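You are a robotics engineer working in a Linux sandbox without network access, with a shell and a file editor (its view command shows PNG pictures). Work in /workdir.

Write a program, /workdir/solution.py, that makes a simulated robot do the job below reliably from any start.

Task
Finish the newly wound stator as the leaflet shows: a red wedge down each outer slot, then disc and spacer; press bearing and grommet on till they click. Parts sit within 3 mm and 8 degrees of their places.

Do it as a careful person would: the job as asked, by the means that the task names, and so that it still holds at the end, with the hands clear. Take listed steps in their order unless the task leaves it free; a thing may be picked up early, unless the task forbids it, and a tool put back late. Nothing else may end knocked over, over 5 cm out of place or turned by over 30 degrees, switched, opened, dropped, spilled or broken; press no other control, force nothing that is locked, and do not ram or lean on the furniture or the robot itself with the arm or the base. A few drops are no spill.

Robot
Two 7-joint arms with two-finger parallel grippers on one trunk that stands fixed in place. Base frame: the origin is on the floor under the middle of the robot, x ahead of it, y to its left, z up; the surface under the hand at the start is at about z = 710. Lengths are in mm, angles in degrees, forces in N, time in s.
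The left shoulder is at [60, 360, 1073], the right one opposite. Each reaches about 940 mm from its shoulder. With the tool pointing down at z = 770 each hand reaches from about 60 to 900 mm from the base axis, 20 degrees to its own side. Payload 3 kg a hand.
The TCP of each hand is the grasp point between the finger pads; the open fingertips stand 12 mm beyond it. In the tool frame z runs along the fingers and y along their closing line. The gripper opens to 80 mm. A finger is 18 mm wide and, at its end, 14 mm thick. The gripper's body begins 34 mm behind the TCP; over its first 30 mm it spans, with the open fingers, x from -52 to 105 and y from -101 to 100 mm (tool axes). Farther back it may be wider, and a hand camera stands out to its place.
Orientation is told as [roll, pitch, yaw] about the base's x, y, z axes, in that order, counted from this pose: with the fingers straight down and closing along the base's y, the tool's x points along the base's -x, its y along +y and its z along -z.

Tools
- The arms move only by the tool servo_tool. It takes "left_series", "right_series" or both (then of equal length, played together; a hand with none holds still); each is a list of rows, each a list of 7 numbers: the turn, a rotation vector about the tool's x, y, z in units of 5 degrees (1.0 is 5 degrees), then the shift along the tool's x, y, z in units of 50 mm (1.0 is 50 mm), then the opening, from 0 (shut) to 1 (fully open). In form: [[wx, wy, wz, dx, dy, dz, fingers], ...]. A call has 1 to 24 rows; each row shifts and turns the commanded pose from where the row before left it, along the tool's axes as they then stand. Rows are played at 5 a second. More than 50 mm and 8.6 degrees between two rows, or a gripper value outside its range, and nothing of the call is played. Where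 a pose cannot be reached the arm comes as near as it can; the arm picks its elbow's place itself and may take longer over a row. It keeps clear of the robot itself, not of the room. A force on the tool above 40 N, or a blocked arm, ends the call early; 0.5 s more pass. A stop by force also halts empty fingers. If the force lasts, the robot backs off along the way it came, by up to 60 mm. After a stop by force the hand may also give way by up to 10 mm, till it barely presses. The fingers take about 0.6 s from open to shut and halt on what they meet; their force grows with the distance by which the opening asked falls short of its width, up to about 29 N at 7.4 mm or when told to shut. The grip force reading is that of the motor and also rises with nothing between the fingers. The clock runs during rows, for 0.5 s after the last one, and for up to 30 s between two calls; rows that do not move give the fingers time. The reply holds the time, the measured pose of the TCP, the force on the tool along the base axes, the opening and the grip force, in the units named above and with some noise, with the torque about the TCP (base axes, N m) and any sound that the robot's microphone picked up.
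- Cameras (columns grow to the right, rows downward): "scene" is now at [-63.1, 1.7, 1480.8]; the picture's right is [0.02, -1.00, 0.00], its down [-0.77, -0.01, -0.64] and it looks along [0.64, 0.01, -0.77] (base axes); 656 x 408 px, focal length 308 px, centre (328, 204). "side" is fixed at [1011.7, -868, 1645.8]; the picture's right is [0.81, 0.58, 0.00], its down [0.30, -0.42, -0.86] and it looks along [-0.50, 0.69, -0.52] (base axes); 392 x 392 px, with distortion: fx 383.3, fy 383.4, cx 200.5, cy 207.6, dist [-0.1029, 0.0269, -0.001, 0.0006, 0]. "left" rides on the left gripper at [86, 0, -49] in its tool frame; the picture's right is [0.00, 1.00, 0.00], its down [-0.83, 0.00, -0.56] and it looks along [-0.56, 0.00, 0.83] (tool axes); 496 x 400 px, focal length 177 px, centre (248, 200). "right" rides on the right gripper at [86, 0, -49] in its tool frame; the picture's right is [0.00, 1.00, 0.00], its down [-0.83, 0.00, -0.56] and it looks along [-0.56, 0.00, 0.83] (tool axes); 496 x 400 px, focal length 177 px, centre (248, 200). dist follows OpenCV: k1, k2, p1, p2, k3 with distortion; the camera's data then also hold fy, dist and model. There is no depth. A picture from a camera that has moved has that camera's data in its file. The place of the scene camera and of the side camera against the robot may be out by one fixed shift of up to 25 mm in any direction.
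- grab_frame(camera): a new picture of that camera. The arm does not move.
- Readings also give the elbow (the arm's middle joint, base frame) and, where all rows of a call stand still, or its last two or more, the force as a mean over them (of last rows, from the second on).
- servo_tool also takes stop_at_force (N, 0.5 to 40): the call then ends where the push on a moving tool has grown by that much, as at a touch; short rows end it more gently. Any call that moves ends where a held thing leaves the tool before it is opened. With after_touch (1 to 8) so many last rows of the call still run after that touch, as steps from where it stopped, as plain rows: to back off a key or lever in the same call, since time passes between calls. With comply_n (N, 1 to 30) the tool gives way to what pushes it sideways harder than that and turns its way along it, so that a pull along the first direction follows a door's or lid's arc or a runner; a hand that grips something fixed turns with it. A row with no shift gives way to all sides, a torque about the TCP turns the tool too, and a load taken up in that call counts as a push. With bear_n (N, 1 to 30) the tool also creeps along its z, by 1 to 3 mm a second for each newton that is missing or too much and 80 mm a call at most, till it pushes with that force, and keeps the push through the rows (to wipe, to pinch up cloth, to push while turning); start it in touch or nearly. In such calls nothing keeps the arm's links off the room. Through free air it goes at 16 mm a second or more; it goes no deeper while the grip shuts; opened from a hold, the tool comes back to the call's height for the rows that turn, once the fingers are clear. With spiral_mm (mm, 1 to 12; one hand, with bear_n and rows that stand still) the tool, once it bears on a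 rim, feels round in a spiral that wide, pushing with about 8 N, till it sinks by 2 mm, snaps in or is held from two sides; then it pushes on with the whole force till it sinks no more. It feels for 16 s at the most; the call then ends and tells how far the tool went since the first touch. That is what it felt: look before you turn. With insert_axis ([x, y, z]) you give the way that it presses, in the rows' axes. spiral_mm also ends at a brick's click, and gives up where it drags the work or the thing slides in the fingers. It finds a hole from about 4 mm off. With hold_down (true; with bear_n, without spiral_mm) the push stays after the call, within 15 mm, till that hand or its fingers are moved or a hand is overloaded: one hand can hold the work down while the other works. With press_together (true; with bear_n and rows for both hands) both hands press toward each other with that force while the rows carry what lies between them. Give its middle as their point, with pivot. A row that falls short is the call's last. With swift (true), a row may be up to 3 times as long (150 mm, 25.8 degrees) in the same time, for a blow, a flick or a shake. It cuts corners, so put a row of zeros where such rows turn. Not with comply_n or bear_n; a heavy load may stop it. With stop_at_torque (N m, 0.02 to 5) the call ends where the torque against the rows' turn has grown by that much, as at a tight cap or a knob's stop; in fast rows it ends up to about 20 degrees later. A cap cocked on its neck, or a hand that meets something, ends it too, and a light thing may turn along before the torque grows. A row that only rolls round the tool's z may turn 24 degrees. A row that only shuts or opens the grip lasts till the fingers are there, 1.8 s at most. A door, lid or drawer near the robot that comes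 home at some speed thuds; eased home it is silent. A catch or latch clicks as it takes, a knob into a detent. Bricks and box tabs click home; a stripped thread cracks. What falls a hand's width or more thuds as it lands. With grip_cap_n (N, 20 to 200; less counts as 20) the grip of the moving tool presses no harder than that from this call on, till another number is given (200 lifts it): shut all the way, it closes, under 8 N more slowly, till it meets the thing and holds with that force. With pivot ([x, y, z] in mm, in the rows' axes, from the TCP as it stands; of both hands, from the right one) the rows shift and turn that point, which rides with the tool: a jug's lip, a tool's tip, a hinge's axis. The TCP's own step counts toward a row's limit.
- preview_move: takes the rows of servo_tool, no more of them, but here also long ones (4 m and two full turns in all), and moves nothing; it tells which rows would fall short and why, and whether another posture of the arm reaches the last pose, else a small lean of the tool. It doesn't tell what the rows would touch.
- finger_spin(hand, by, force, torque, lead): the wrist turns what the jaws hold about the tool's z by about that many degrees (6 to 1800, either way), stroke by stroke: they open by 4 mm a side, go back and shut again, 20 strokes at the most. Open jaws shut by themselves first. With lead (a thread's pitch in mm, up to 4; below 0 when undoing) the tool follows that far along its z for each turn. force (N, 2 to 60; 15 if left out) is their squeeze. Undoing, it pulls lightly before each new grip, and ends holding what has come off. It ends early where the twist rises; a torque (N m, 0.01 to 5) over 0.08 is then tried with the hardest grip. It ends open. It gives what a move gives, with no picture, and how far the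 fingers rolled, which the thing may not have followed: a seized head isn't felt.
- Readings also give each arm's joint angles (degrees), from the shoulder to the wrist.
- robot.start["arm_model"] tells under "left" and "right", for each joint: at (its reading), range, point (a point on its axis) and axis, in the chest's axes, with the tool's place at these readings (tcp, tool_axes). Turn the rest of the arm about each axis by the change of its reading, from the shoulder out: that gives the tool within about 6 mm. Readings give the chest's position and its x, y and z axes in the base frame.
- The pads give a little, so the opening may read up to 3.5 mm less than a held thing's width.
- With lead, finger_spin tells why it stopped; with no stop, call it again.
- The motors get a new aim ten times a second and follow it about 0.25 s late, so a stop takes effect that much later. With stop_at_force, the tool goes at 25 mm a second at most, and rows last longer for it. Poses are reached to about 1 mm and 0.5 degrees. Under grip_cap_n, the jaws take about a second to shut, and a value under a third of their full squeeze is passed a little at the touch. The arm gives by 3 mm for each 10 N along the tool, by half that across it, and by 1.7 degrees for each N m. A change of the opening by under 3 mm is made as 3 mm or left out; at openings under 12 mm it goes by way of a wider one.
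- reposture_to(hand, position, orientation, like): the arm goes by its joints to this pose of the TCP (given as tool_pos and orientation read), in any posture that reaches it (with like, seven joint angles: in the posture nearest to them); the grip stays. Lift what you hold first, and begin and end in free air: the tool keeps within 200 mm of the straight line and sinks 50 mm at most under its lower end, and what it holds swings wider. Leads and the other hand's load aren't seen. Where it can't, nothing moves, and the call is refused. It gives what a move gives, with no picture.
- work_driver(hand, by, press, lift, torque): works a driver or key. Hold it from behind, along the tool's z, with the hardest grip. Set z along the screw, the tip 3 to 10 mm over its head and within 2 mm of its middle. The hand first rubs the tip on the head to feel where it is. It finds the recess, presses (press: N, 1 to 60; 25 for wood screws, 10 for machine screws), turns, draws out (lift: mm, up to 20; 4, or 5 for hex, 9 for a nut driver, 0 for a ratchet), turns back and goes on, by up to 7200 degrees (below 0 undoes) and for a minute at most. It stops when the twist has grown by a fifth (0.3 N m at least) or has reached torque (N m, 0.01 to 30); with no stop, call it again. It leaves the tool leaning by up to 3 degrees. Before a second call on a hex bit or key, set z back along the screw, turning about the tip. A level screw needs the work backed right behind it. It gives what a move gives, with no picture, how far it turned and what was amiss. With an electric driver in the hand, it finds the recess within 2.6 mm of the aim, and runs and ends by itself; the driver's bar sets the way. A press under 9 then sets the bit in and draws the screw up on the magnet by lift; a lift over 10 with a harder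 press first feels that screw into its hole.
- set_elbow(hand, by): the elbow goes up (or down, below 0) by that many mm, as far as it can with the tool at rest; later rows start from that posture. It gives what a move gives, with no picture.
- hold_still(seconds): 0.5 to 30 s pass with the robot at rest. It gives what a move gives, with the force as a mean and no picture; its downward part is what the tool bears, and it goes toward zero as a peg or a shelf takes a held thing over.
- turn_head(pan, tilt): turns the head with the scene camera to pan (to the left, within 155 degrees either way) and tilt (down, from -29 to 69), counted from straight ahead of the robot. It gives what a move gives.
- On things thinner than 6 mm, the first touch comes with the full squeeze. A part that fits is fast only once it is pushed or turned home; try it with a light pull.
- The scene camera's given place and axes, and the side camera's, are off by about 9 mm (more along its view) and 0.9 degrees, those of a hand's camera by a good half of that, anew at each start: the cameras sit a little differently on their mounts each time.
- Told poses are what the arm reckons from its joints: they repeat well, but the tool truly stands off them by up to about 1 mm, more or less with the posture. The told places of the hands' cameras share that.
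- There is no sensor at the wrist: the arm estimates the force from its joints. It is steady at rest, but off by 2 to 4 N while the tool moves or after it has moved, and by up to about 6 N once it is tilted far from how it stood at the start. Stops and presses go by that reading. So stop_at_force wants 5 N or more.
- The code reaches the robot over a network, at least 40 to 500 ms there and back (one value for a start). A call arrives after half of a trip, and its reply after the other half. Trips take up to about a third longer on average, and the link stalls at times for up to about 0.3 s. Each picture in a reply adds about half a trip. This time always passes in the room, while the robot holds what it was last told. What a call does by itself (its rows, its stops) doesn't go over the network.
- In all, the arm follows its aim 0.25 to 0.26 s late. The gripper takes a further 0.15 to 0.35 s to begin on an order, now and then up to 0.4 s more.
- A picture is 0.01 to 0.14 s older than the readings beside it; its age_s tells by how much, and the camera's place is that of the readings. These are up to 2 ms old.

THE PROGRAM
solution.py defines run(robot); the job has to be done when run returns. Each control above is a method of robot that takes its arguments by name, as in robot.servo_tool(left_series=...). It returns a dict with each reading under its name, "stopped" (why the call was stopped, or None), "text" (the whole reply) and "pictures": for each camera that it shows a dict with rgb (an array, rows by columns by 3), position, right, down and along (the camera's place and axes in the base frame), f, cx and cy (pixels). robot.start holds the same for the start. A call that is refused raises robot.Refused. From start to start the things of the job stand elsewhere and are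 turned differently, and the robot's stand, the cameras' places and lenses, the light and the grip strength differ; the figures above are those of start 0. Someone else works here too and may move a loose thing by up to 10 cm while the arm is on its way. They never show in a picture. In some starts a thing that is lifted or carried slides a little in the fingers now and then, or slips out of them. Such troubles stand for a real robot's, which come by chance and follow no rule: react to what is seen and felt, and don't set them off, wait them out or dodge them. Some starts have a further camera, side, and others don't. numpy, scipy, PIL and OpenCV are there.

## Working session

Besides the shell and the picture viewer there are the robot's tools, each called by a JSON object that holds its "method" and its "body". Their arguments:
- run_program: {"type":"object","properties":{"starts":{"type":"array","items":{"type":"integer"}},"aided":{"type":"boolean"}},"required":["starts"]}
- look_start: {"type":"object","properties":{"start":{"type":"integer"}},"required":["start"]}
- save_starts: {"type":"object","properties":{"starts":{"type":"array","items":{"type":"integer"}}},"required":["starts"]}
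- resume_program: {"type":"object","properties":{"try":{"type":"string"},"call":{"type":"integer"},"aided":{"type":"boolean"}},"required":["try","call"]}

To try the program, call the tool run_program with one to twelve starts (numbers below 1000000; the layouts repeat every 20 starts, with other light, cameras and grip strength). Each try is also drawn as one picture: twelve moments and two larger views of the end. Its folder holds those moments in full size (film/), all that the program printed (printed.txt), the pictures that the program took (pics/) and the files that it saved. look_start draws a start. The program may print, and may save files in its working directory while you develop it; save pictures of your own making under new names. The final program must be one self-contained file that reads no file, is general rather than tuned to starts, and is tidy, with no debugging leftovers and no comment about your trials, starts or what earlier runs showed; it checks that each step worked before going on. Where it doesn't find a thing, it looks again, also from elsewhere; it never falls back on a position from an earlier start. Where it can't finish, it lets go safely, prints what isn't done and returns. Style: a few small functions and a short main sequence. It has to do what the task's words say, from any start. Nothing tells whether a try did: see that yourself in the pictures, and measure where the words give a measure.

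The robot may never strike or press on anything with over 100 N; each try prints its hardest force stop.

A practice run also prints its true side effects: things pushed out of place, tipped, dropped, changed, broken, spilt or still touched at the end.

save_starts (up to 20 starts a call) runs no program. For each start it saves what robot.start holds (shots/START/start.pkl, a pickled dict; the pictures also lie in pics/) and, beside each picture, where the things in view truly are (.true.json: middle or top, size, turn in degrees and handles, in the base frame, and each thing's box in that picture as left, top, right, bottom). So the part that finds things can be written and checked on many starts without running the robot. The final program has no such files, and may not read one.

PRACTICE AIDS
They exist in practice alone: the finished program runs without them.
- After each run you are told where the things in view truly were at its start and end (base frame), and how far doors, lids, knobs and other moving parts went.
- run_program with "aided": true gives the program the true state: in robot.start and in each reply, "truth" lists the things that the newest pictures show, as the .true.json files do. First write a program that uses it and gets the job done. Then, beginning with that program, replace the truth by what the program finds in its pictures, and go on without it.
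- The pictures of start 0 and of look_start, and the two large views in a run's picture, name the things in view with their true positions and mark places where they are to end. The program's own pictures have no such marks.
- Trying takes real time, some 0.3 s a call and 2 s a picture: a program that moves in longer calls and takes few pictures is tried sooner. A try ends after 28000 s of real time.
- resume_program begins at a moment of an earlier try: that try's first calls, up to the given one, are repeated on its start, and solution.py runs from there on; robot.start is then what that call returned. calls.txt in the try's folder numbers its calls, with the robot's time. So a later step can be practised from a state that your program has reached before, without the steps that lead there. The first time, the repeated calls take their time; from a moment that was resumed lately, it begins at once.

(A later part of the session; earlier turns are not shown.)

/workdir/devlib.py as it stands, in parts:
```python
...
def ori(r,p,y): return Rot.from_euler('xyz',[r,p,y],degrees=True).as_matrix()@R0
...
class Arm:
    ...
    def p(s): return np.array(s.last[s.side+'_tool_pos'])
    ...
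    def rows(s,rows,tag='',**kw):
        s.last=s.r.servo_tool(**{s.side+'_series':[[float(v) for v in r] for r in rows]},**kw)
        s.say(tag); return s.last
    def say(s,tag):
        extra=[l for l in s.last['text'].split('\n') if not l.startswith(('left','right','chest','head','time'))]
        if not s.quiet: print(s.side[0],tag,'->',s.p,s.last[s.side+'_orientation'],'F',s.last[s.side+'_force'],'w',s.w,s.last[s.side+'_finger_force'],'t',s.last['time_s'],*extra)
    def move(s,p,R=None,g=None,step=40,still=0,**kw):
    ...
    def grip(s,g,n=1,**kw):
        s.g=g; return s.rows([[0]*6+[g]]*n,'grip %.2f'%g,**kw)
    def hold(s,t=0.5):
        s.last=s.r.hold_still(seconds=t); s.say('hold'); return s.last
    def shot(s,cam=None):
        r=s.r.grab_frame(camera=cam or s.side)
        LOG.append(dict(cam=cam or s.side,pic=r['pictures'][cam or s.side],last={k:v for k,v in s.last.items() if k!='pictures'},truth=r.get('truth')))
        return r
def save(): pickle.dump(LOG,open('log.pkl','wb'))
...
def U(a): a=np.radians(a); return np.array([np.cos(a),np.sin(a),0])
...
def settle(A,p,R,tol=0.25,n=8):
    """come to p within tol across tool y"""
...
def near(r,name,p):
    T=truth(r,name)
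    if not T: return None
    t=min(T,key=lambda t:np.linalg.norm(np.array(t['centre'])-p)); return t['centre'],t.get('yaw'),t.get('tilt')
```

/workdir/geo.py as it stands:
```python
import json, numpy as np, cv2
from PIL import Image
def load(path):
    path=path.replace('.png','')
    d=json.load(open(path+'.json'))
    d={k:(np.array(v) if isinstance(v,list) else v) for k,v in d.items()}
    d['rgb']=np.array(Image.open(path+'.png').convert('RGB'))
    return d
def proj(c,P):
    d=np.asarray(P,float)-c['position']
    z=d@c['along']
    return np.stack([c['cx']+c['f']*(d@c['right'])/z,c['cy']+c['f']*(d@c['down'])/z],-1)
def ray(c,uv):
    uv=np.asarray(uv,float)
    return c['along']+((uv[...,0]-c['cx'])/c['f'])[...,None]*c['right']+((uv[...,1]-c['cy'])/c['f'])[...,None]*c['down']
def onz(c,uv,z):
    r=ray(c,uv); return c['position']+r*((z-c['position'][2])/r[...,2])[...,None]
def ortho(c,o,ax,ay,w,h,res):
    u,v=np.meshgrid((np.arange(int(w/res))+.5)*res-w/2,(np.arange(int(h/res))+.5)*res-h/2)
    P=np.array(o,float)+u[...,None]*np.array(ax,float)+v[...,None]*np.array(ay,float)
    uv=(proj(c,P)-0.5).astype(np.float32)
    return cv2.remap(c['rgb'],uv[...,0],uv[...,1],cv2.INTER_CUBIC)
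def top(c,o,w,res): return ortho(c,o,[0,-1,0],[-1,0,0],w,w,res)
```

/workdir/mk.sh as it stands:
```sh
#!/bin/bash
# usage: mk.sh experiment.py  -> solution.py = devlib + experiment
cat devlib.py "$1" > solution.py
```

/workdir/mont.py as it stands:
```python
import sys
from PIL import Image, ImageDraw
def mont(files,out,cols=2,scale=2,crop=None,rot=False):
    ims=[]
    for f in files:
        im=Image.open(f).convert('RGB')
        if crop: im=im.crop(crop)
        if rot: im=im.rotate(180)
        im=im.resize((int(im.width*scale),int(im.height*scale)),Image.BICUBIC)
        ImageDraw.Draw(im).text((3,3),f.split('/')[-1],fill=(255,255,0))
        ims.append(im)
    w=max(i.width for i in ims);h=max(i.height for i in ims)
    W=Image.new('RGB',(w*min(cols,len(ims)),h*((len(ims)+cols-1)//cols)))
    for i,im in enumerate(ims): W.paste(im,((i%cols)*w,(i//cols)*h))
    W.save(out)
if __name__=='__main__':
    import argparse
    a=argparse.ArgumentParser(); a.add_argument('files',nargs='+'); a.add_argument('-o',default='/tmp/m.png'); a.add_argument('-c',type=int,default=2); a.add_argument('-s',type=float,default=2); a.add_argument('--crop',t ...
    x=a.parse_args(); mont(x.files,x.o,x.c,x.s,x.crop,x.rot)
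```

View /tmp/m.png

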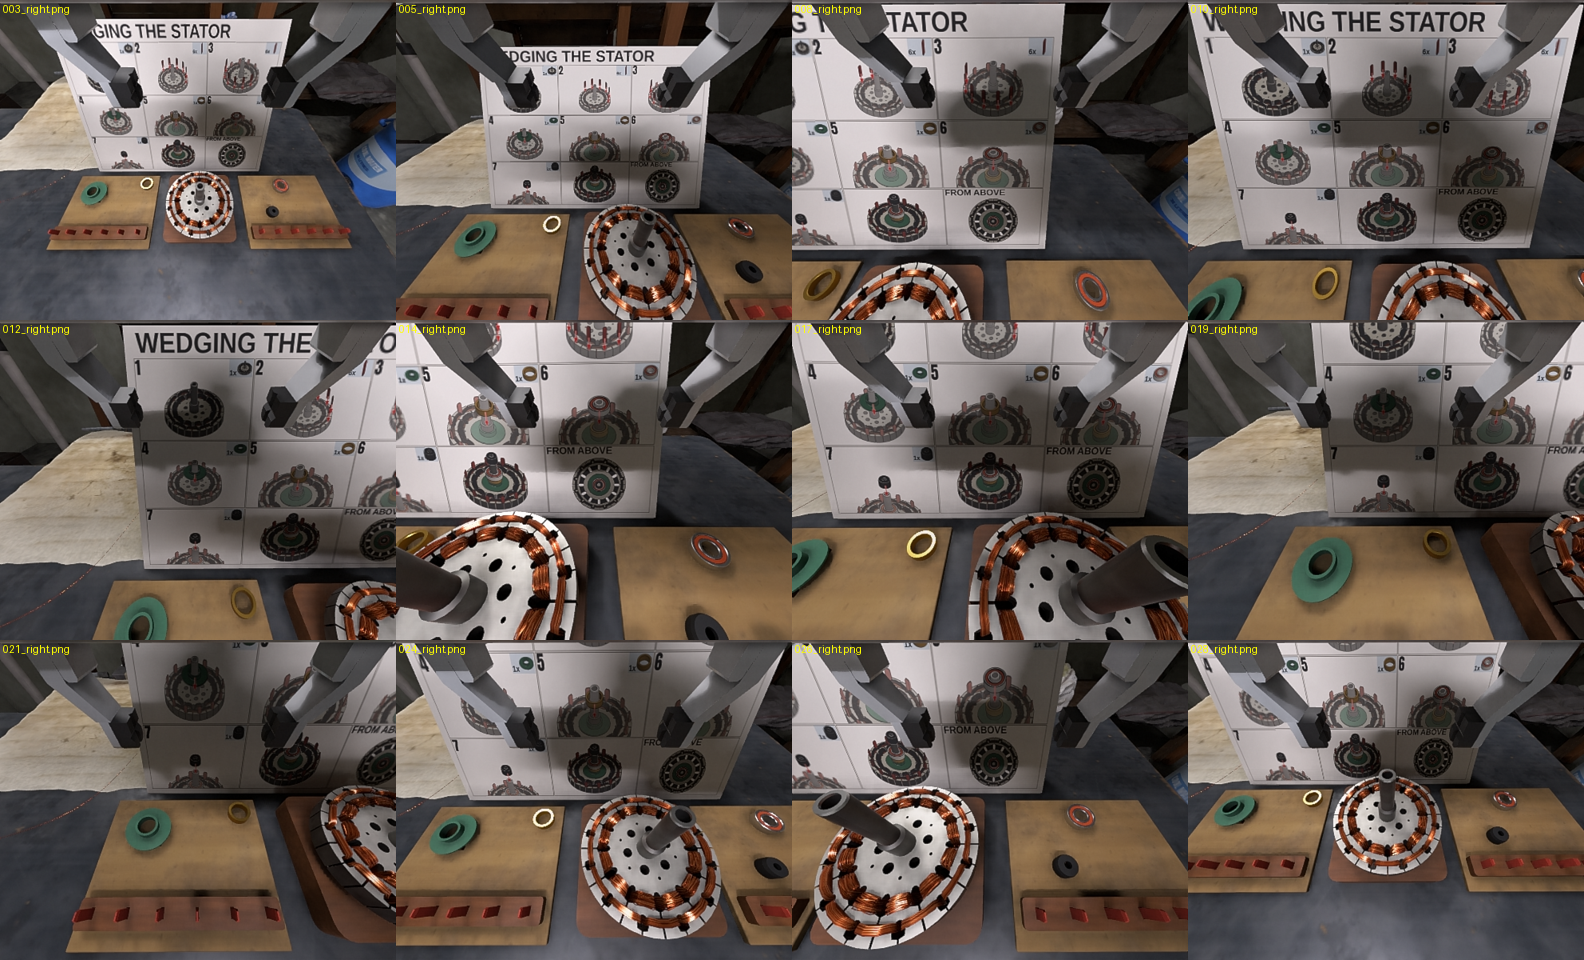

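```bash
cd /workdir && python -c "
from geo import *
import numpy as np,cv2
from PIL import Image
out=[]
for n in ['014','017']:
    c=load(f'runs/003_start0/pics/{n}_right')
    o=[565+91+0.577*(775-711),10,775]
    im=ortho(c,o,[0,-1,0],[-.5,0,-.866],420,170,.27); out.append(im)
Image.fromarray(np.vstack(out)).save('/tmp/m.png')
"
```

```text
(no output)
```

View /tmp/m.png

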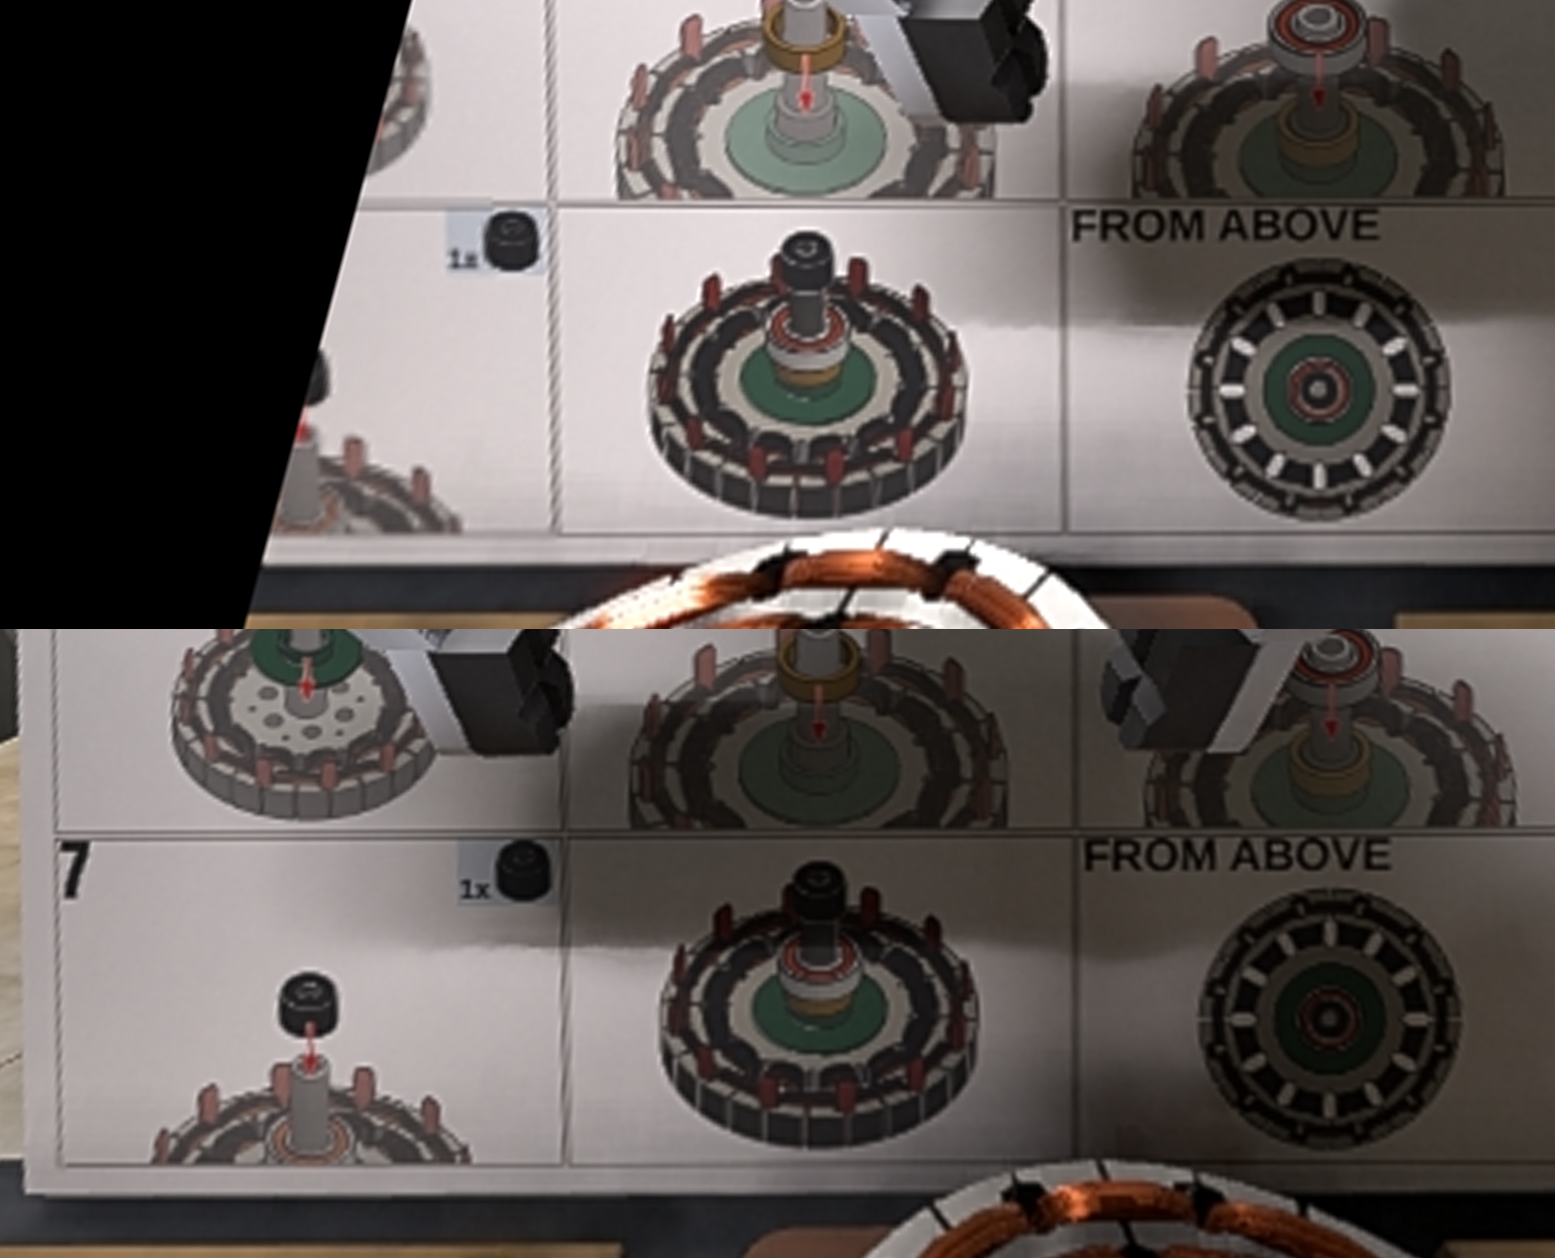

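```bash
cd /workdir && cat > exp/e8.py <<'EOF'
def run(robot):
    def ring(A,name,xy,top,over,S,yawp,yaw,g0,gopen,zrel,other):
        A.quiet=True
        R=ori(0,0,yawp); p=np.array([*xy,top-over+12])
        A.move([*A.p[:2],880]); A.move([*xy,880],R,g=g0); A.move(p+40*Z,R); A.shot(); A.move(p,R,step=10); settle(A,p,R); A.shot()
        A.grip(0); A.say('x'); print(name,'grip',A.w,A.last[A.side+'_finger_force'],A.p)
        A.move([*xy,880],R); rr=A.shot(); print(near(rr,name,A.p),A.p)
        R=ori(0,0,yaw); A.move([*S,880],R); A.move([*S,862],R); settle(A,np.array([*S,862]),R); A.shot()
        A.quiet=False
        A.move([*A.p[:2],zrel],R,step=4,stop_at_force=8); rr=A.shot(); print(near(rr,name,A.p))
    L=Arm(robot,'left'); SL=[564.98,-49.25]; SR=[565.47,-50.22]
    Rr=Arm(robot,'right')
    ring(L,'disc',(597,195),736,4.5,SL,0,-30,.6,.5,804.5,Rr)
    L.grip(.5,3); L.move(L.p+70*Z); rr=L.shot(); print(near(rr,'disc',L.p))
    ring(L,'spacer',(620,77),728,5,SL,-60,-30,.6,.5,804.5,Rr)
    L.grip(.55,3); L.move(L.p+70*Z); rr=L.shot(); print(near(rr,'spacer',L.p))
    L.move([500,250,950],ori(0,0,0))
    A=Rr
    ring(A,'bearing',(614,-247),729,6,SR,0,30,.7,.5,804.5,L)
    A.rows([[0]*6+[0]]*8,'bear',bear_n=15); rr=A.shot(); print(near(rr,'bearing',A.p))
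    A.grip(.6,3); A.move(A.p+70*Z); rr=A.shot(); print(near(rr,'bearing',A.p))
    save()
EOF
./mk.sh exp/e8.py
```

```text
(no output)
```

{"method": "run_program", "body": {"starts": [0], "aided": true}}

```text
start 0: the program ran to its end; ended at 77 s after 76 calls; force stops 0; side effects: none; picture: runs/010_start0/film.png
truly, at the start (base frame, mm): long red wedge middle [513.0, 230.0, 735.0], turned -90.0 degrees; long red wedge middle [513.0, -170.0, 735.0], turned -90.0 degrees; long red wedge middle [513.0, 198.0, 735.0], turned -90.0 degrees; long red wedge middle [513.0, -202.0, 735.0], turned -90.0 degrees; long red wedge middle [513.0, 166.0, 735.0], turned -90.0 degrees; long red wedge middle [513.0, 134.0, 735.0], turned -90.0 degrees; long red wedge middle [513.0, 102.0, 735.0], turned -90.0 degrees; long red wedge middle [513.0, 70.0, 735.0], turned -90.0 degrees; green insulating disc middle [597.0, 195.0, 731.0], turned -90.0 degrees; brass spacer middle [620.0, 77.0, 723.0], turned 47.0 degrees; orange sealed bearing middle [614.0, -247.0, 723.0], turned -34.0 degrees; black grommet middle [553.0, -209.0, 725.0], turned 100.0 degrees; wedge and disc board middle [565.0, 150.0, 720.0], turned -90.0 degrees; wedge and bearing board middle [565.0, -250.0, 720.0], turned -90.0 degrees; newly wound stator middle [565.0, -50.0, 781.0], turned -90.0 degrees; stator leaflet middle [756.0, 2.0, 844.0], turned -90.0 degrees
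truly, at the end (base frame, mm): long red wedge middle [513.0, 230.0, 735.0], turned -90.0 degrees; long red wedge middle [513.0, -170.0, 735.0], turned -90.0 degrees; long red wedge middle [513.0, 198.0, 735.0], turned -90.0 degrees; long red wedge middle [513.0, -202.0, 735.0], turned -90.0 degrees; long red wedge middle [513.0, 166.0, 735.0], turned -90.0 degrees; long red wedge middle [513.0, -234.0, 735.0], turned -90.0 degrees; long red wedge middle [513.0, 134.0, 735.0], turned -90.0 degrees; long red wedge middle [513.0, -266.0, 735.0], turned -90.0 degrees; long red wedge middle [513.0, 102.0, 735.0], turned -90.0 degrees; long red wedge middle [513.0, -298.0, 735.0], turned -90.0 degrees; long red wedge middle [513.0, 70.0, 735.0], turned -90.0 degrees; long red wedge middle [513.0, -330.0, 735.0], turned -90.0 degrees; green insulating disc middle [565.0, -50.0, 773.0], turned -120.0 degrees; brass spacer middle [564.0, -50.0, 789.0], turned 77.0 degrees; orange sealed bearing middle [567.0, -49.0, 841.0], turned -6.0 degrees; black grommet middle [553.0, -209.0, 725.0], turned 100.0 degrees
disc grip 25.9 29.2 [596.5 195.  743.3]
([597.0, 194.0, 868.0], -90.0, 0) [596.2 194.5 879.8]
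l [565.4 -49.2 804.5] -> [564.6 -49.3 805. ] [-0.1, 0.3, -29.8] F [0.6, 0.4, -1.0] w 25.9 28.8 t 28.2
([565.0, -50.0, 793.0], -120.0, 0)
l grip 0.50 -> [564.5 -49.6 804.9] [-0.1, 0.3, -30.2] F [0.3, 0.4, -0.7] w 39.9 0.0 t 29.9
l [564.5 -49.6 874.9] -> [564.1 -49.4 874.8] [-0.1, 0.3, -30.2] F [-0.6, 0.4, -0.6] w 39.9 0.0 t 30.8
([565.0, -50.0, 773.0], -120.0, 0)
spacer grip 27.3 28.9 [620.3  76.1 734.9]
([619.0, 79.0, 868.0], 47.0, 0) [619.8  77.9 879.6]
l [565.  -49.1 804.5] -> [564.6 -49.3 805.2] [-0.1, -0.3, -29.9] F [-0.2, -0.2, -0.3] w 27.3 29.5 t 52.6
([564.0, -50.0, 794.0], 77.0, 1)
l grip 0.55 -> [564.8 -49.7 805.4] [-0.1, -0.2, -29.9] F [-0.2, -0.1, -0.2] w 44.3 0.1 t 54.2
l [564.8 -49.7 875.4] -> [564.9 -49.7 876. ] [-0.1, -0.3, -29.9] F [0.4, 0.5, 0.5] w 44.3 0.1 t 55.2
([564.0, -50.0, 789.0], 77.0, 19)
l [500. 250. 950.] -> [500.5 250.  950.4] [0.1, 0.2, -0.2] F [0.0, 0.2, 0.4] w 44.3 0.0 t 57.6
bearing grip 33.5 28.7 [ 613.9 -247.   734.7]
([614.0, -248.0, 868.0], -34.0, 0) [ 614.  -247.8  879.5]
r [566.  -50.  804.5] -> [566.5 -49.8 854.7] [-0.3, 0.1, 30.0] F [0.7, 0.5, 0.4] w 33.5 29.1 t 71.1 stopped in row 4 (right hand): the force on the tool changed by as much as was asked; the commanded pose now lies on the row's line, as far along as the tool got
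([566.0, -50.0, 843.0], -4.0, 2)
r bear -> [567.7 -48.5 852.7] [-0.3, -0.2, 30.0] F [-0.8, 2.2, 14.5] w 33.5 29.0 t 73.4
([567.0, -49.0, 841.0], -5.0, 18)
r grip 0.60 -> [567.5 -48.6 852.5] [-0.3, -0.2, 30.0] F [0.8, 0.6, -0.9] w 47.5 0.1 t 75.5
r [567.5 -48.6 922.5] -> [566.2 -49.9 914.9] [-0.1, 0.1, 30.0] F [-0.4, 0.5, -1.2] w 47.5 0.0 t 77.2
([567.0, -49.0, 841.0], -6.0, 23)
```

```bash
cd /workdir && python mont.py runs/010_start0/pics/0*_left.png runs/010_start0/pics/0*_right.png --crop 98 100 398 380 -c 6 -s 1 --rot; ls runs/010_start0/pics/*.png | wc -l
```

```text
23
```

View /tmp/m.png

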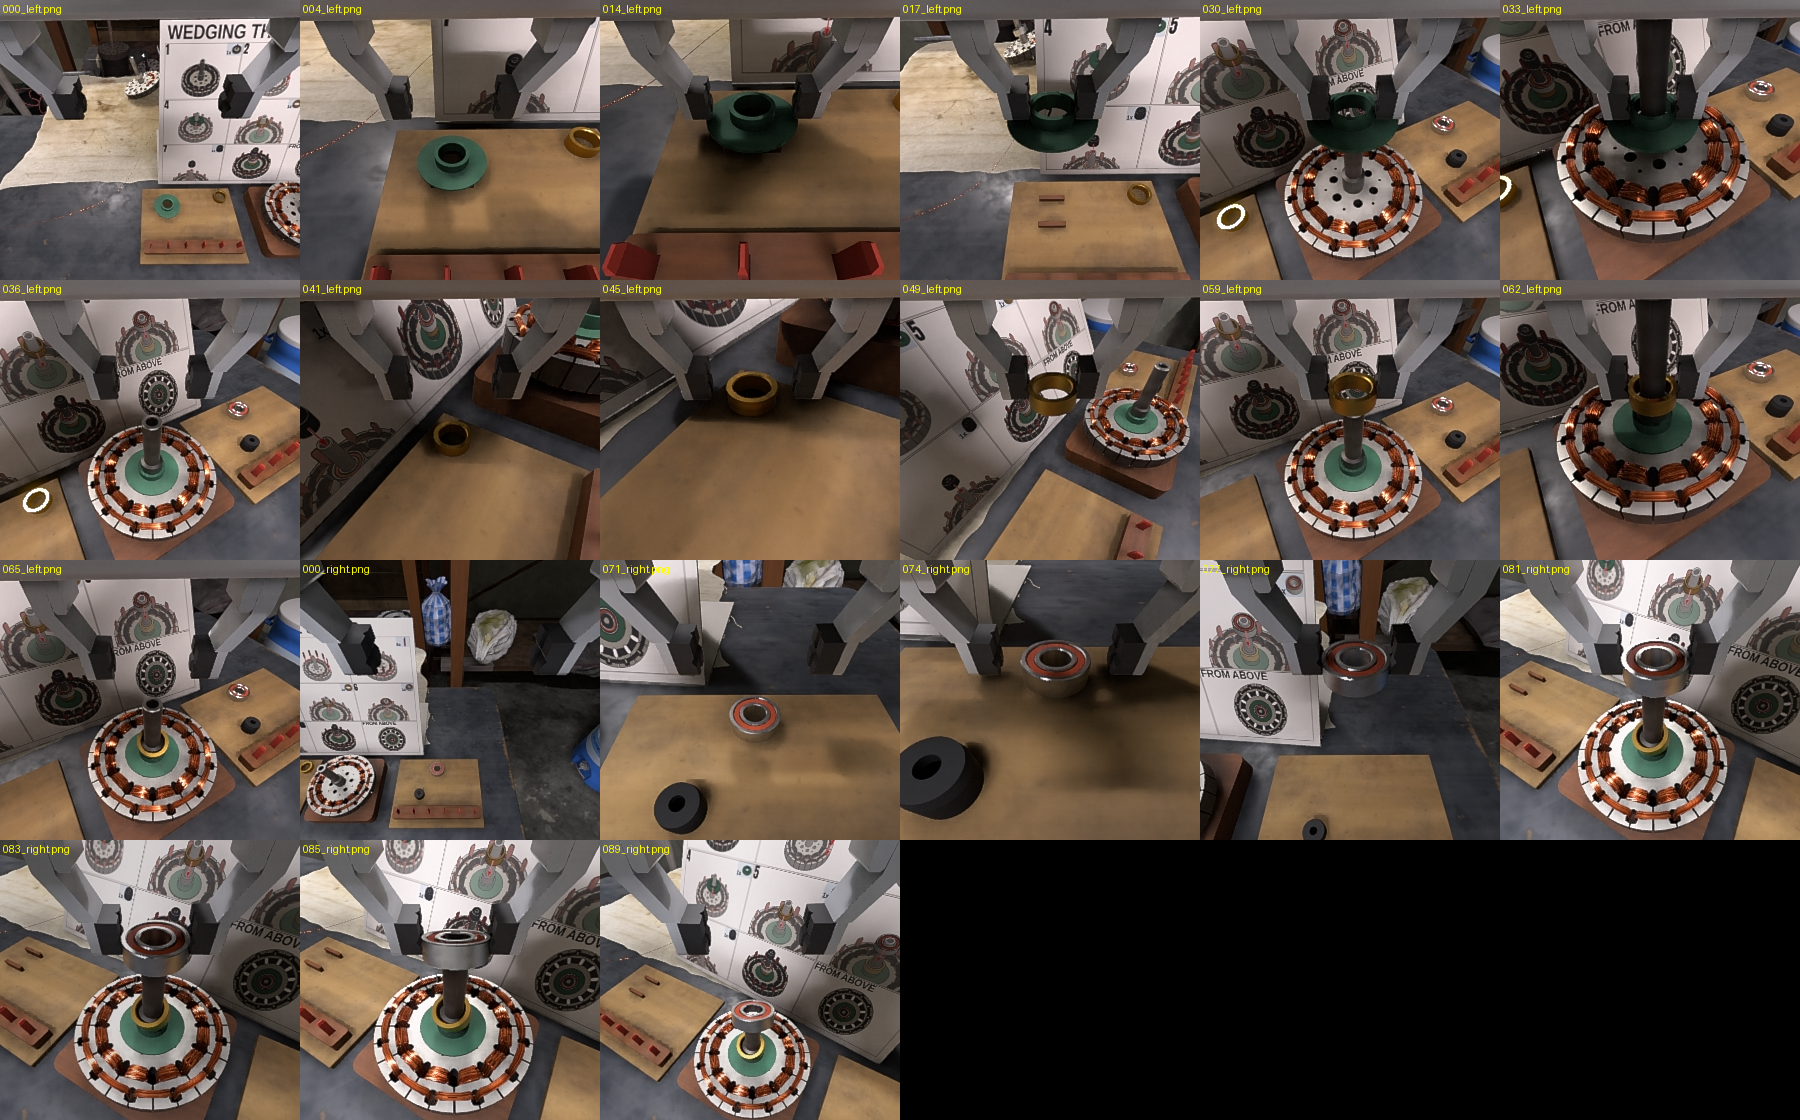

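```bash
cd /workdir && cat > exp/e9.py <<'EOF'
def run(robot):
    SR=np.array([565.47,-50.22]); A=Arm(robot,'right'); A.quiet=True
    xy=(614,-247); R=ori(0,0,0); p=np.array([*xy,731.])
    A.move([*xy,880],R,g=.7); A.move(p+30*Z,R); A.move(p,R,step=10); settle(A,p,R)
    A.grip(0); print('grip',A.w,A.p); h=A.p[2]-718; offx=614-A.p[0]
    A.move([*xy,880],R); A.move([*SR,880],R); A.shot()
    out=[]
    for dx,dy in [(0,0),(1,0),(-1,0),(0,1),(0,-1),(-1,1),(-1,-1),(1,1),(1,-1),(0,0),(-2,0),(2,0),(0,2),(0,-2),(0,0)]:
        q=np.array([SR[0]+dx,SR[1]+dy,838+h+3])
        A.move(q,R); A.hold(); p0=A.p; F0=A.F
        A.rows([[0,0,0,0,0,1/50,0]]*5+[[0]*7]*2); rr=A.shot()
        print('%5.1f %5.1f'%tuple(p0[:2]-SR),'->',np.round(A.p-[*SR,838+h],1),'dF',np.round(A.F-F0,1),near(rr,'bearing',A.p))
        A.rows([[0,0,0,0,0,-5/50,0]])
    save()
EOF
./mk.sh exp/e9.py
```

```text
(no output)
```

{"method": "run_program", "body": {"starts": [0], "aided": true}}

```text
start 0: the program ran to its end; ended at 80 s after 83 calls; force stops 0; side effects: wedge bearing is still touched; picture: runs/011_start0/film.png
truly, at the start (base frame, mm): long red wedge middle [513.0, 230.0, 735.0], turned -90.0 degrees; long red wedge middle [513.0, -170.0, 735.0], turned -90.0 degrees; long red wedge middle [513.0, 198.0, 735.0], turned -90.0 degrees; long red wedge middle [513.0, -202.0, 735.0], turned -90.0 degrees; long red wedge middle [513.0, 166.0, 735.0], turned -90.0 degrees; long red wedge middle [513.0, 134.0, 735.0], turned -90.0 degrees; long red wedge middle [513.0, 102.0, 735.0], turned -90.0 degrees; long red wedge middle [513.0, 70.0, 735.0], turned -90.0 degrees; green insulating disc middle [597.0, 195.0, 731.0], turned -90.0 degrees; brass spacer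 middle [620.0, 77.0, 723.0], turned 47.0 degrees; orange sealed bearing middle [614.0, -247.0, 723.0], turned -34.0 degrees; black grommet middle [553.0, -209.0, 725.0], turned 100.0 degrees; wedge and disc board middle [565.0, 150.0, 720.0], turned -90.0 degrees; wedge and bearing board middle [565.0, -250.0, 720.0], turned -90.0 degrees; newly wound stator middle [565.0, -50.0, 781.0], turned -90.0 degrees; stator leaflet middle [756.0, 2.0, 844.0], turned -90.0 degrees
truly, at the end (base frame, mm): long red wedge middle [513.0, -170.0, 735.0], turned -90.0 degrees; long red wedge middle [513.0, -202.0, 735.0], turned -90.0 degrees; long red wedge middle [513.0, 166.0, 735.0], turned -90.0 degrees; long red wedge middle [513.0, -234.0, 735.0], turned -90.0 degrees; long red wedge middle [513.0, 134.0, 735.0], turned -90.0 degrees; long red wedge middle [513.0, 102.0, 735.0], turned -90.0 degrees; long red wedge middle [513.0, 70.0, 735.0], turned -90.0 degrees; green insulating disc middle [597.0, 195.0, 731.0], turned -90.0 degrees; brass spacer middle [620.0, 77.0, 723.0], turned 47.0 degrees; orange sealed bearing middle [566.0, -51.0, 847.0], turned -34.0 degrees; black grommet middle [553.0, -209.0, 725.0], turned 100.0 degrees; newly wound stator middle [565.0, -50.0, 781.0], turned -90.0 degrees; wedging block middle [565.0, -50.0, 730.0], turned -90.0 degrees; stator leaflet middle [756.0, 2.0, 844.0], turned -90.0 degrees; wedge and bearing board middle [565.0, -250.0, 720.0], turned -90.0 degrees; wedge and disc board middle [565.0, 150.0, 720.0], turned -90.0 degrees
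grip 33.8 [ 614.  -247.2  730.6]
  0.7   0.1 -> [ 1.   0.  -0.1] dF [ 0.8 -0.7  2.7] ([567.0, -50.0, 843.0], -34.0, 1)
  0.8   0.1 -> [ 1.1  0.2 -0.3] dF [-1.6 -1.2  5.7] ([567.0, -50.0, 843.0], -34.0, 1)
 -0.8   0.0 -> [-0.9  0.1 -1.5] dF [ 0.1  0.  -0.1] ([565.0, -50.0, 842.0], -34.0, 1)
 -0.8   1.0 -> [-0.1  0.7 -0.7] dF [-1.4 -0.4  3.4] ([565.0, -50.0, 843.0], -34.0, 1)
 -0.1  -0.5 -> [ 0.   0.  -1.1] dF [-0.7  1.3  2. ] ([566.0, -51.0, 843.0], -34.0, 2)
 -1.0   1.2 -> [-1.   1.3 -0.4] dF [-0.9 -0.1  3.7] ([565.0, -49.0, 844.0], -34.0, 1)
 -0.7  -0.9 -> [-0.4 -0.7 -0.5] dF [-0.8 -0.7  3.7] ([565.0, -51.0, 843.0], -34.0, 1)
  1.1   1.4 -> [ 1.1  1.6 -0.6] dF [-0.5 -0.1  3.3] ([567.0, -49.0, 843.0], -34.0, 1)
  1.2  -0.8 -> [ 1.1 -0.8 -0.5] dF [-0.1 -0.3  3.9] ([567.0, -51.0, 843.0], -34.0, 1)
  0.1   0.2 -> [-0.1  0.4 -2.3] dF [-0.5  0.  -0.3] ([566.0, -50.0, 842.0], -34.0, 2)
 -1.6  -0.1 -> [-1.2  0.  -0.6] dF [1.7 0.2 1.5] ([564.0, -50.0, 843.0], -34.0, 1)
  2.5   0.0 -> [ 2.3  0.2 -0.5] dF [ 0.4 -0.2  2.4] ([568.0, -50.0, 843.0], -34.0, 2)
  0.0   1.9 -> [ 0.2  2.1 -0.4] dF [-0.4 -0.6  2.7] ([566.0, -48.0, 844.0], -34.0, 1)
 -0.1  -1.4 -> [ 0.1 -1.4 -0.4] dF [-0.2 -0.3  3.1] ([566.0, -52.0, 844.0], -34.0, 1)
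  0.3  -0.1 -> [ 0.6  0.2 -1. ] dF [-0.7  0.6  2.4] ([566.0, -50.0, 843.0], -34.0, 2)
```

```bash
cd /workdir && ls runs/010_start0/film; sed -n 28,45p runs/010_start0/calls.txt | cut -c1-200; python mont.py runs/010_start0/pics/045_left.png runs/010_start0/pics/041_left.png -c 2 -s 1.5 --rot
```

```text
00_0s.png
01_6s.png
02_17s.png
03_23s.png
04_28s.png
05_34s.png
06_46s.png
07_53s.png
08_58s.png
09_64s.png
10_75s.png
11_77s.png
28 28.3 s grab_frame
29 29.9 s servo_tool
30 30.8 s servo_tool
31 30.9 s grab_frame
32 31.7 s servo_tool
33 33.1 s servo_tool
34 34.2 s servo_tool
35 34.3 s grab_frame
36 35.9 s servo_tool
37 36.9 s servo_tool
38 37.8 s servo_tool
39 37.9 s grab_frame
40 39.1 s servo_tool
41 40.4 s servo_tool
42 40.5 s grab_frame
43 42.0 s servo_tool
44 43.1 s servo_tool
45 44.1 s servo_tool
```

View /tmp/m.png

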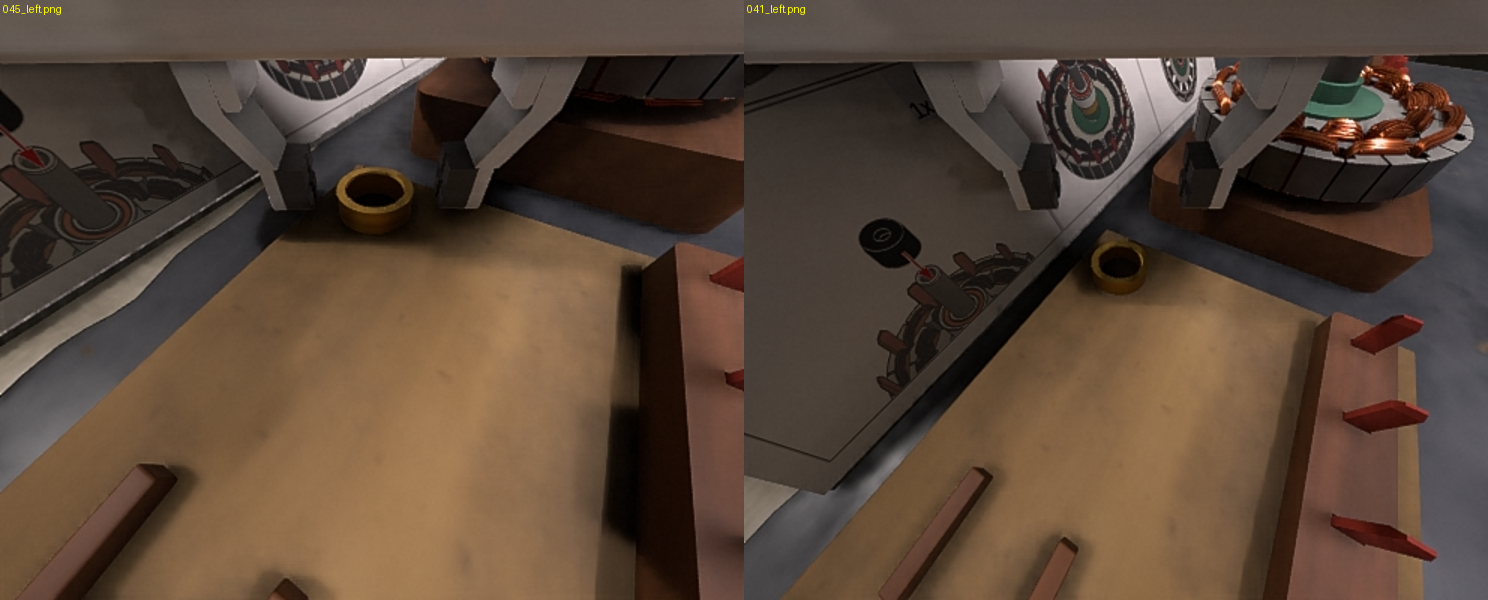

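```bash
cd /workdir && cat > exp/e10.py <<'EOF'
def run(robot):
    A=Arm(robot,'right'); A.quiet=True
    S=np.array([565.47,-50.22,0])
    A.move([520,-200,880],ori(0,0,0),g=.25)
    w=np.array([513.4,-170.2,752]); R=ori(0,0,0); p=w+7*Z
    A.move([*p[:2],870],R,g=.25); A.move(p+25*Z,R); A.shot(); A.move(p,R,step=10); settle(A,p,R); A.shot()
    A.grip(0); off=A.R.T@(w-34*Z-A.p); print('off',off,A.w)
    A.move(p+20*Z,R,step=5); A.move([*p[:2],870],R); A.shot()
    th=-105; R=ori(0,0,th+90)
    for r,t in [(61,0),(61.5,0),(62,0),(62.5,0),(60.5,0),(60,0),(59.5,0),(59,0),(58.5,0),(61,.7),(61,-.7),(61,1.4),(61,-1.4),(61,2.1),(61,-2.1),(61,0)]:
        slot=S+r*U(th)+t*U(th+90)+768.4*Z; p=slot-R@off
        if A.p[2]>860: A.move([*p[:2],870],R)
        A.move(p+7*Z,R); settle(A,p+7*Z,R,tol=.2); p0=A.p; F0=A.F; A.shot()
        o=[]
        for n in (5,3,2,2):
            A.rows([[0,0,0,0,0,n/50,0]]); d=A.p+A.R@off-S-768.4*Z; dF=A.F-F0
            o.append('[%.1f %.1f %.1f F%.1f]'%(d@U(th),d@U(th+90),d[2],dF[2]))
            if dF[2]>2: break
        rr=A.shot()
        print(r,t,*o,near(rr,'red wedge',A.p),near(rr,'stator',A.p)[1])
        A.move(p0,R)
    save()
EOF
./mk.sh exp/e10.py
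```

```text
(no output)
```

{"method": "run_program", "body": {"starts": [0], "aided": true}}

```text
start 0: the program ran to its end; ended at 110 s after 159 calls; force stops 0; side effects: wedge is still touched; picture: runs/012_start0/film.png
truly, at the start (base frame, mm): long red wedge middle [513.0, 230.0, 735.0], turned -90.0 degrees; long red wedge middle [513.0, -170.0, 735.0], turned -90.0 degrees; long red wedge middle [513.0, 198.0, 735.0], turned -90.0 degrees; long red wedge middle [513.0, -202.0, 735.0], turned -90.0 degrees; long red wedge middle [513.0, 166.0, 735.0], turned -90.0 degrees; long red wedge middle [513.0, 134.0, 735.0], turned -90.0 degrees; long red wedge middle [513.0, 102.0, 735.0], turned -90.0 degrees; long red wedge middle [513.0, 70.0, 735.0], turned -90.0 degrees; green insulating disc middle [597.0, 195.0, 731.0], turned -90.0 degrees; brass spacer middle [620.0, 77.0, 723.0], turned 47.0 degrees; orange sealed bearing middle [614.0, -247.0, 723.0], turned -34.0 degrees; black grommet middle [553.0, -209.0, 725.0], turned 100.0 degrees; wedge and disc board middle [565.0, 150.0, 720.0], turned -90.0 degrees; wedge and bearing board middle [565.0, -250.0, 720.0], turned -90.0 degrees; newly wound stator middle [565.0, -50.0, 781.0], turned -90.0 degrees; stator leaflet middle [756.0, 2.0, 844.0], turned -90.0 degrees
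truly, at the end (base frame, mm): long red wedge middle [548.0, -109.0, 791.0], turned -105.0 degrees; long red wedge middle [513.0, -202.0, 735.0], turned -90.0 degrees; long red wedge middle [513.0, -234.0, 735.0], turned -90.0 degrees; long red wedge middle [513.0, -266.0, 735.0], turned -90.0 degrees; long red wedge middle [513.0, 102.0, 735.0], turned -90.0 degrees; long red wedge middle [513.0, -298.0, 735.0], turned -90.0 degrees; long red wedge middle [513.0, 70.0, 735.0], turned -90.0 degrees; green insulating disc middle [597.0, 195.0, 731.0], turned -90.0 degrees; brass spacer middle [620.0, 77.0, 723.0], turned 47.0 degrees; orange sealed bearing middle [614.0, -247.0, 723.0], turned -34.0 degrees; black grommet middle [553.0, -209.0, 725.0], turned 100.0 degrees; newly wound stator middle [565.0, -50.0, 781.0], turned -90.0 degrees; wedging block middle [565.0, -50.0, 730.0], turned -90.0 degrees; wedge and bearing board middle [565.0, -250.0, 720.0], turned -90.0 degrees; stator leaflet middle [756.0, 2.0, 844.0], turned -90.0 degrees; wedge and disc board middle [565.0, 150.0, 720.0], turned -90.0 degrees
off [ 0.2  -0.23 40.7 ] 1.3
61 0 [60.9 0.3 2.1 F0.0] [60.8 0.1 -0.7 F0.0] [61.1 0.1 -2.6 F0.1] [60.9 0.0 -2.9 F3.4] ([549.0, -109.0, 782.0], -105.0, 1) -90.0
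61.5 0 [61.6 0.2 2.5 F0.2] [61.5 0.4 -1.1 F0.3] [61.6 0.2 -3.2 F0.6] [61.4 0.3 -5.2 F0.6] ([549.0, -110.0, 780.0], -105.0, 1) -90.0
62 0 [61.9 -0.2 1.8 F0.7] [61.7 -0.4 -0.9 F1.0] [61.9 -0.2 -3.2 F1.1] [61.7 -0.3 -5.0 F1.4] ([549.0, -110.0, 780.0], -105.0, 0) -90.0
62.5 0 [62.8 0.1 1.4 F0.3] [62.9 -0.0 -1.9 F0.9] [62.7 0.2 -3.8 F0.9] [62.8 0.4 -5.4 F0.6] ([549.0, -110.0, 780.0], -105.0, 2) -90.0
60.5 0 [59.9 0.2 2.3 F1.1] [59.7 0.2 -0.3 F2.6] ([550.0, -108.0, 785.0], -105.0, 1) -90.0
60 0 [59.4 -0.3 2.5 F0.1] [59.3 -0.4 -0.5 F1.4] [59.1 -0.4 -0.5 F4.7] ([549.0, -107.0, 785.0], -105.0, 1) -90.0
59.5 0 [59.6 -0.4 2.1 F0.3] [59.4 -0.4 -0.5 F1.0] [59.1 -0.4 -0.5 F4.7] ([549.0, -107.0, 785.0], -105.0, 1) -90.0
59 0 [59.0 -0.2 2.0 F0.9] [58.9 -0.3 -0.5 F2.0] [58.2 0.5 -0.8 F5.4] ([550.0, -107.0, 785.0], -105.0, 1) -90.0
58.5 0 [58.6 -0.3 2.0 F0.2] [58.4 -0.3 -0.6 F2.4] ([550.0, -107.0, 785.0], -105.0, 1) -90.0
61 0.7 [60.5 0.4 2.8 F0.3] [61.2 0.9 -0.6 F1.0] [60.7 0.2 -2.9 F1.0] [60.6 0.2 -3.2 F4.3] ([549.0, -109.0, 782.0], -105.0, 2) -90.0
61 -0.7 [60.4 -0.2 1.9 F0.4] [60.5 -0.3 -1.1 F0.3] [60.9 -0.2 -3.3 F1.1] [60.7 -0.1 -5.3 F1.1] ([549.0, -109.0, 780.0], -105.0, 2) -90.0
61 1.4 [60.7 1.5 1.8 F0.7] [60.5 1.4 -1.1 F1.2] [60.7 1.2 -2.9 F2.6] ([550.0, -109.0, 783.0], -105.0, 2) -90.0
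61 -1.4 [60.9 -1.5 1.8 F0.6] [60.9 -1.6 -0.8 F2.5] ([547.0, -109.0, 785.0], -105.0, 2) -90.0
61 2.1 [61.0 2.0 1.9 F0.7] [61.0 2.1 -1.0 F-0.2] [61.1 2.1 -2.8 F1.1] [61.2 1.5 -4.6 F0.2] ([550.0, -109.0, 781.0], -105.0, 3) -90.0
61 -2.1 [60.6 -1.9 2.2 F0.5] [60.7 -2.0 -0.5 F0.0] [60.7 -1.9 -0.9 F5.2] ([547.0, -108.0, 785.0], -105.0, 3) -90.0
61 0 [61.2 -0.7 2.4 F1.3] [61.3 -0.7 -0.5 F1.7] [61.3 -0.5 -0.9 F5.1] ([548.0, -109.0, 785.0], -105.0, 4) -90.0
```

```bash
cd /workdir && python - <<'EOF'
import pickle,numpy as np,cv2
from PIL import Image
L=pickle.load(open('runs/012_start0/log.pkl','rb'))
ims=[]
for i in [0,1,2,3,4,7,8,33]:
    im=L[i]['pic']['rgb'][130:260,198:298][::-1,::-1]
    ims.append(cv2.resize(im,None,fx=4,fy=4,interpolation=cv2.INTER_CUBIC))
Image.fromarray(np.vstack([np.hstack(ims[:4]),np.hstack(ims[4:])])).save('/tmp/m.png')
EOF
```

```text
(no output)
```

View /tmp/m.png

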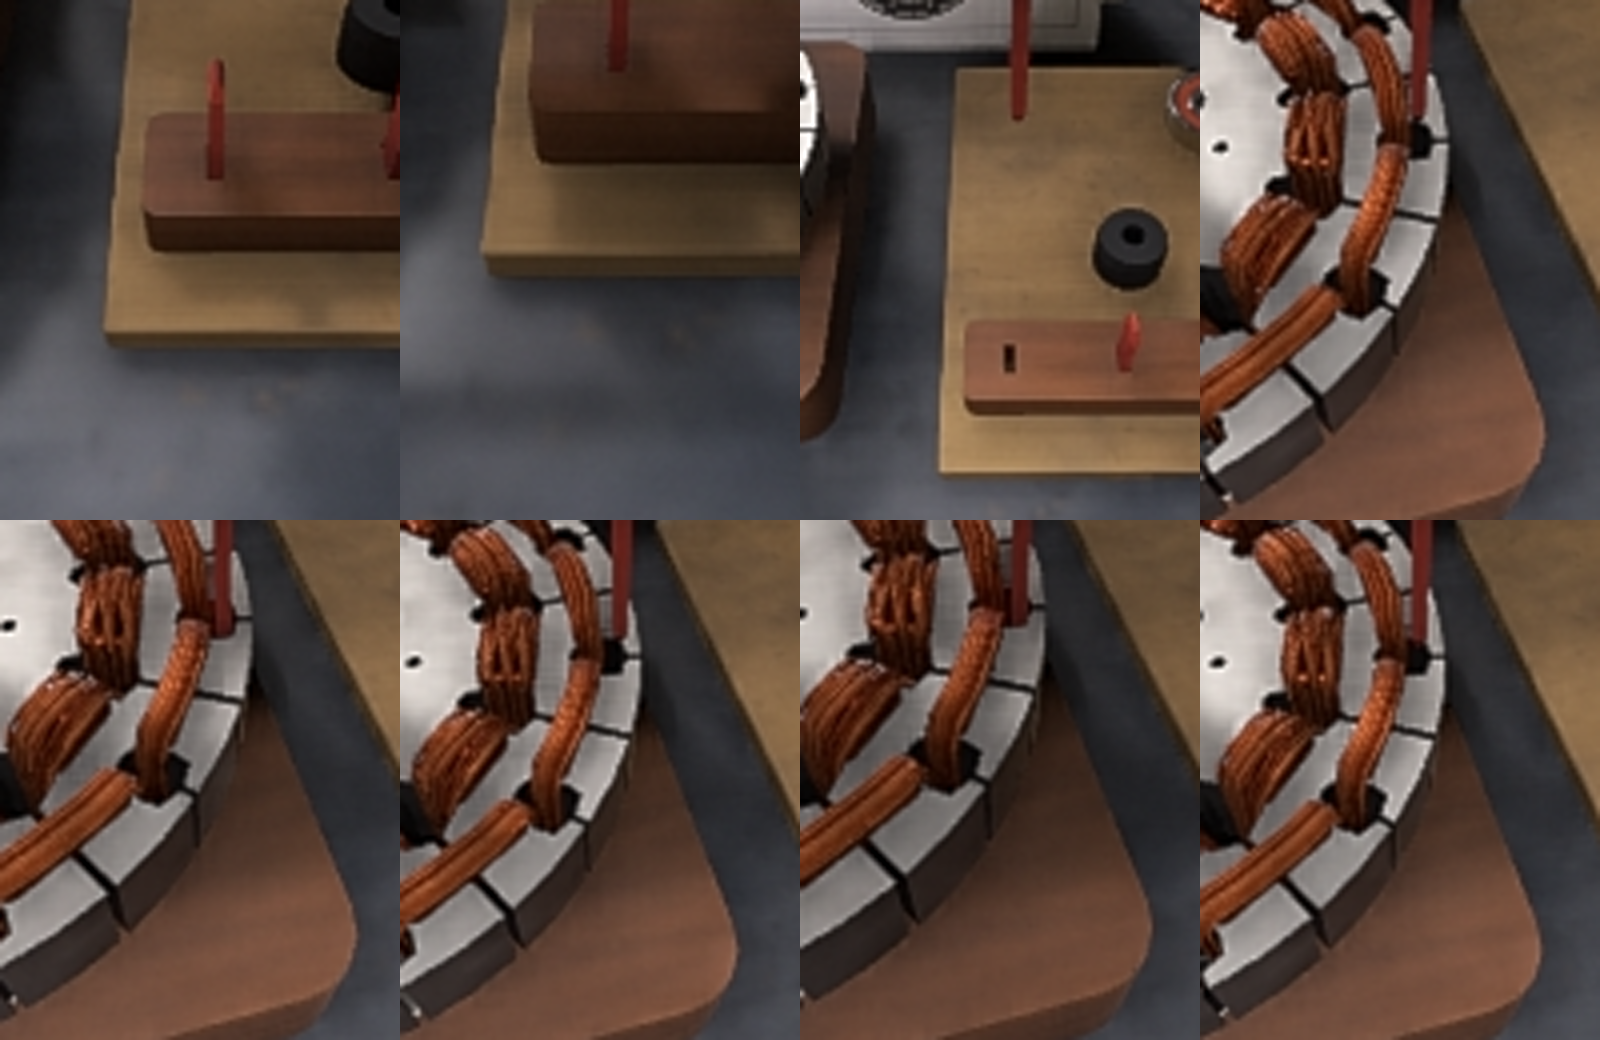

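```bash
cd /workdir && python mont.py $(for i in $(seq 0 19); do ls shots/$i/pics/*right.png; done) -c 5 -s 0.75 --rot
```

```text
(no output)
```

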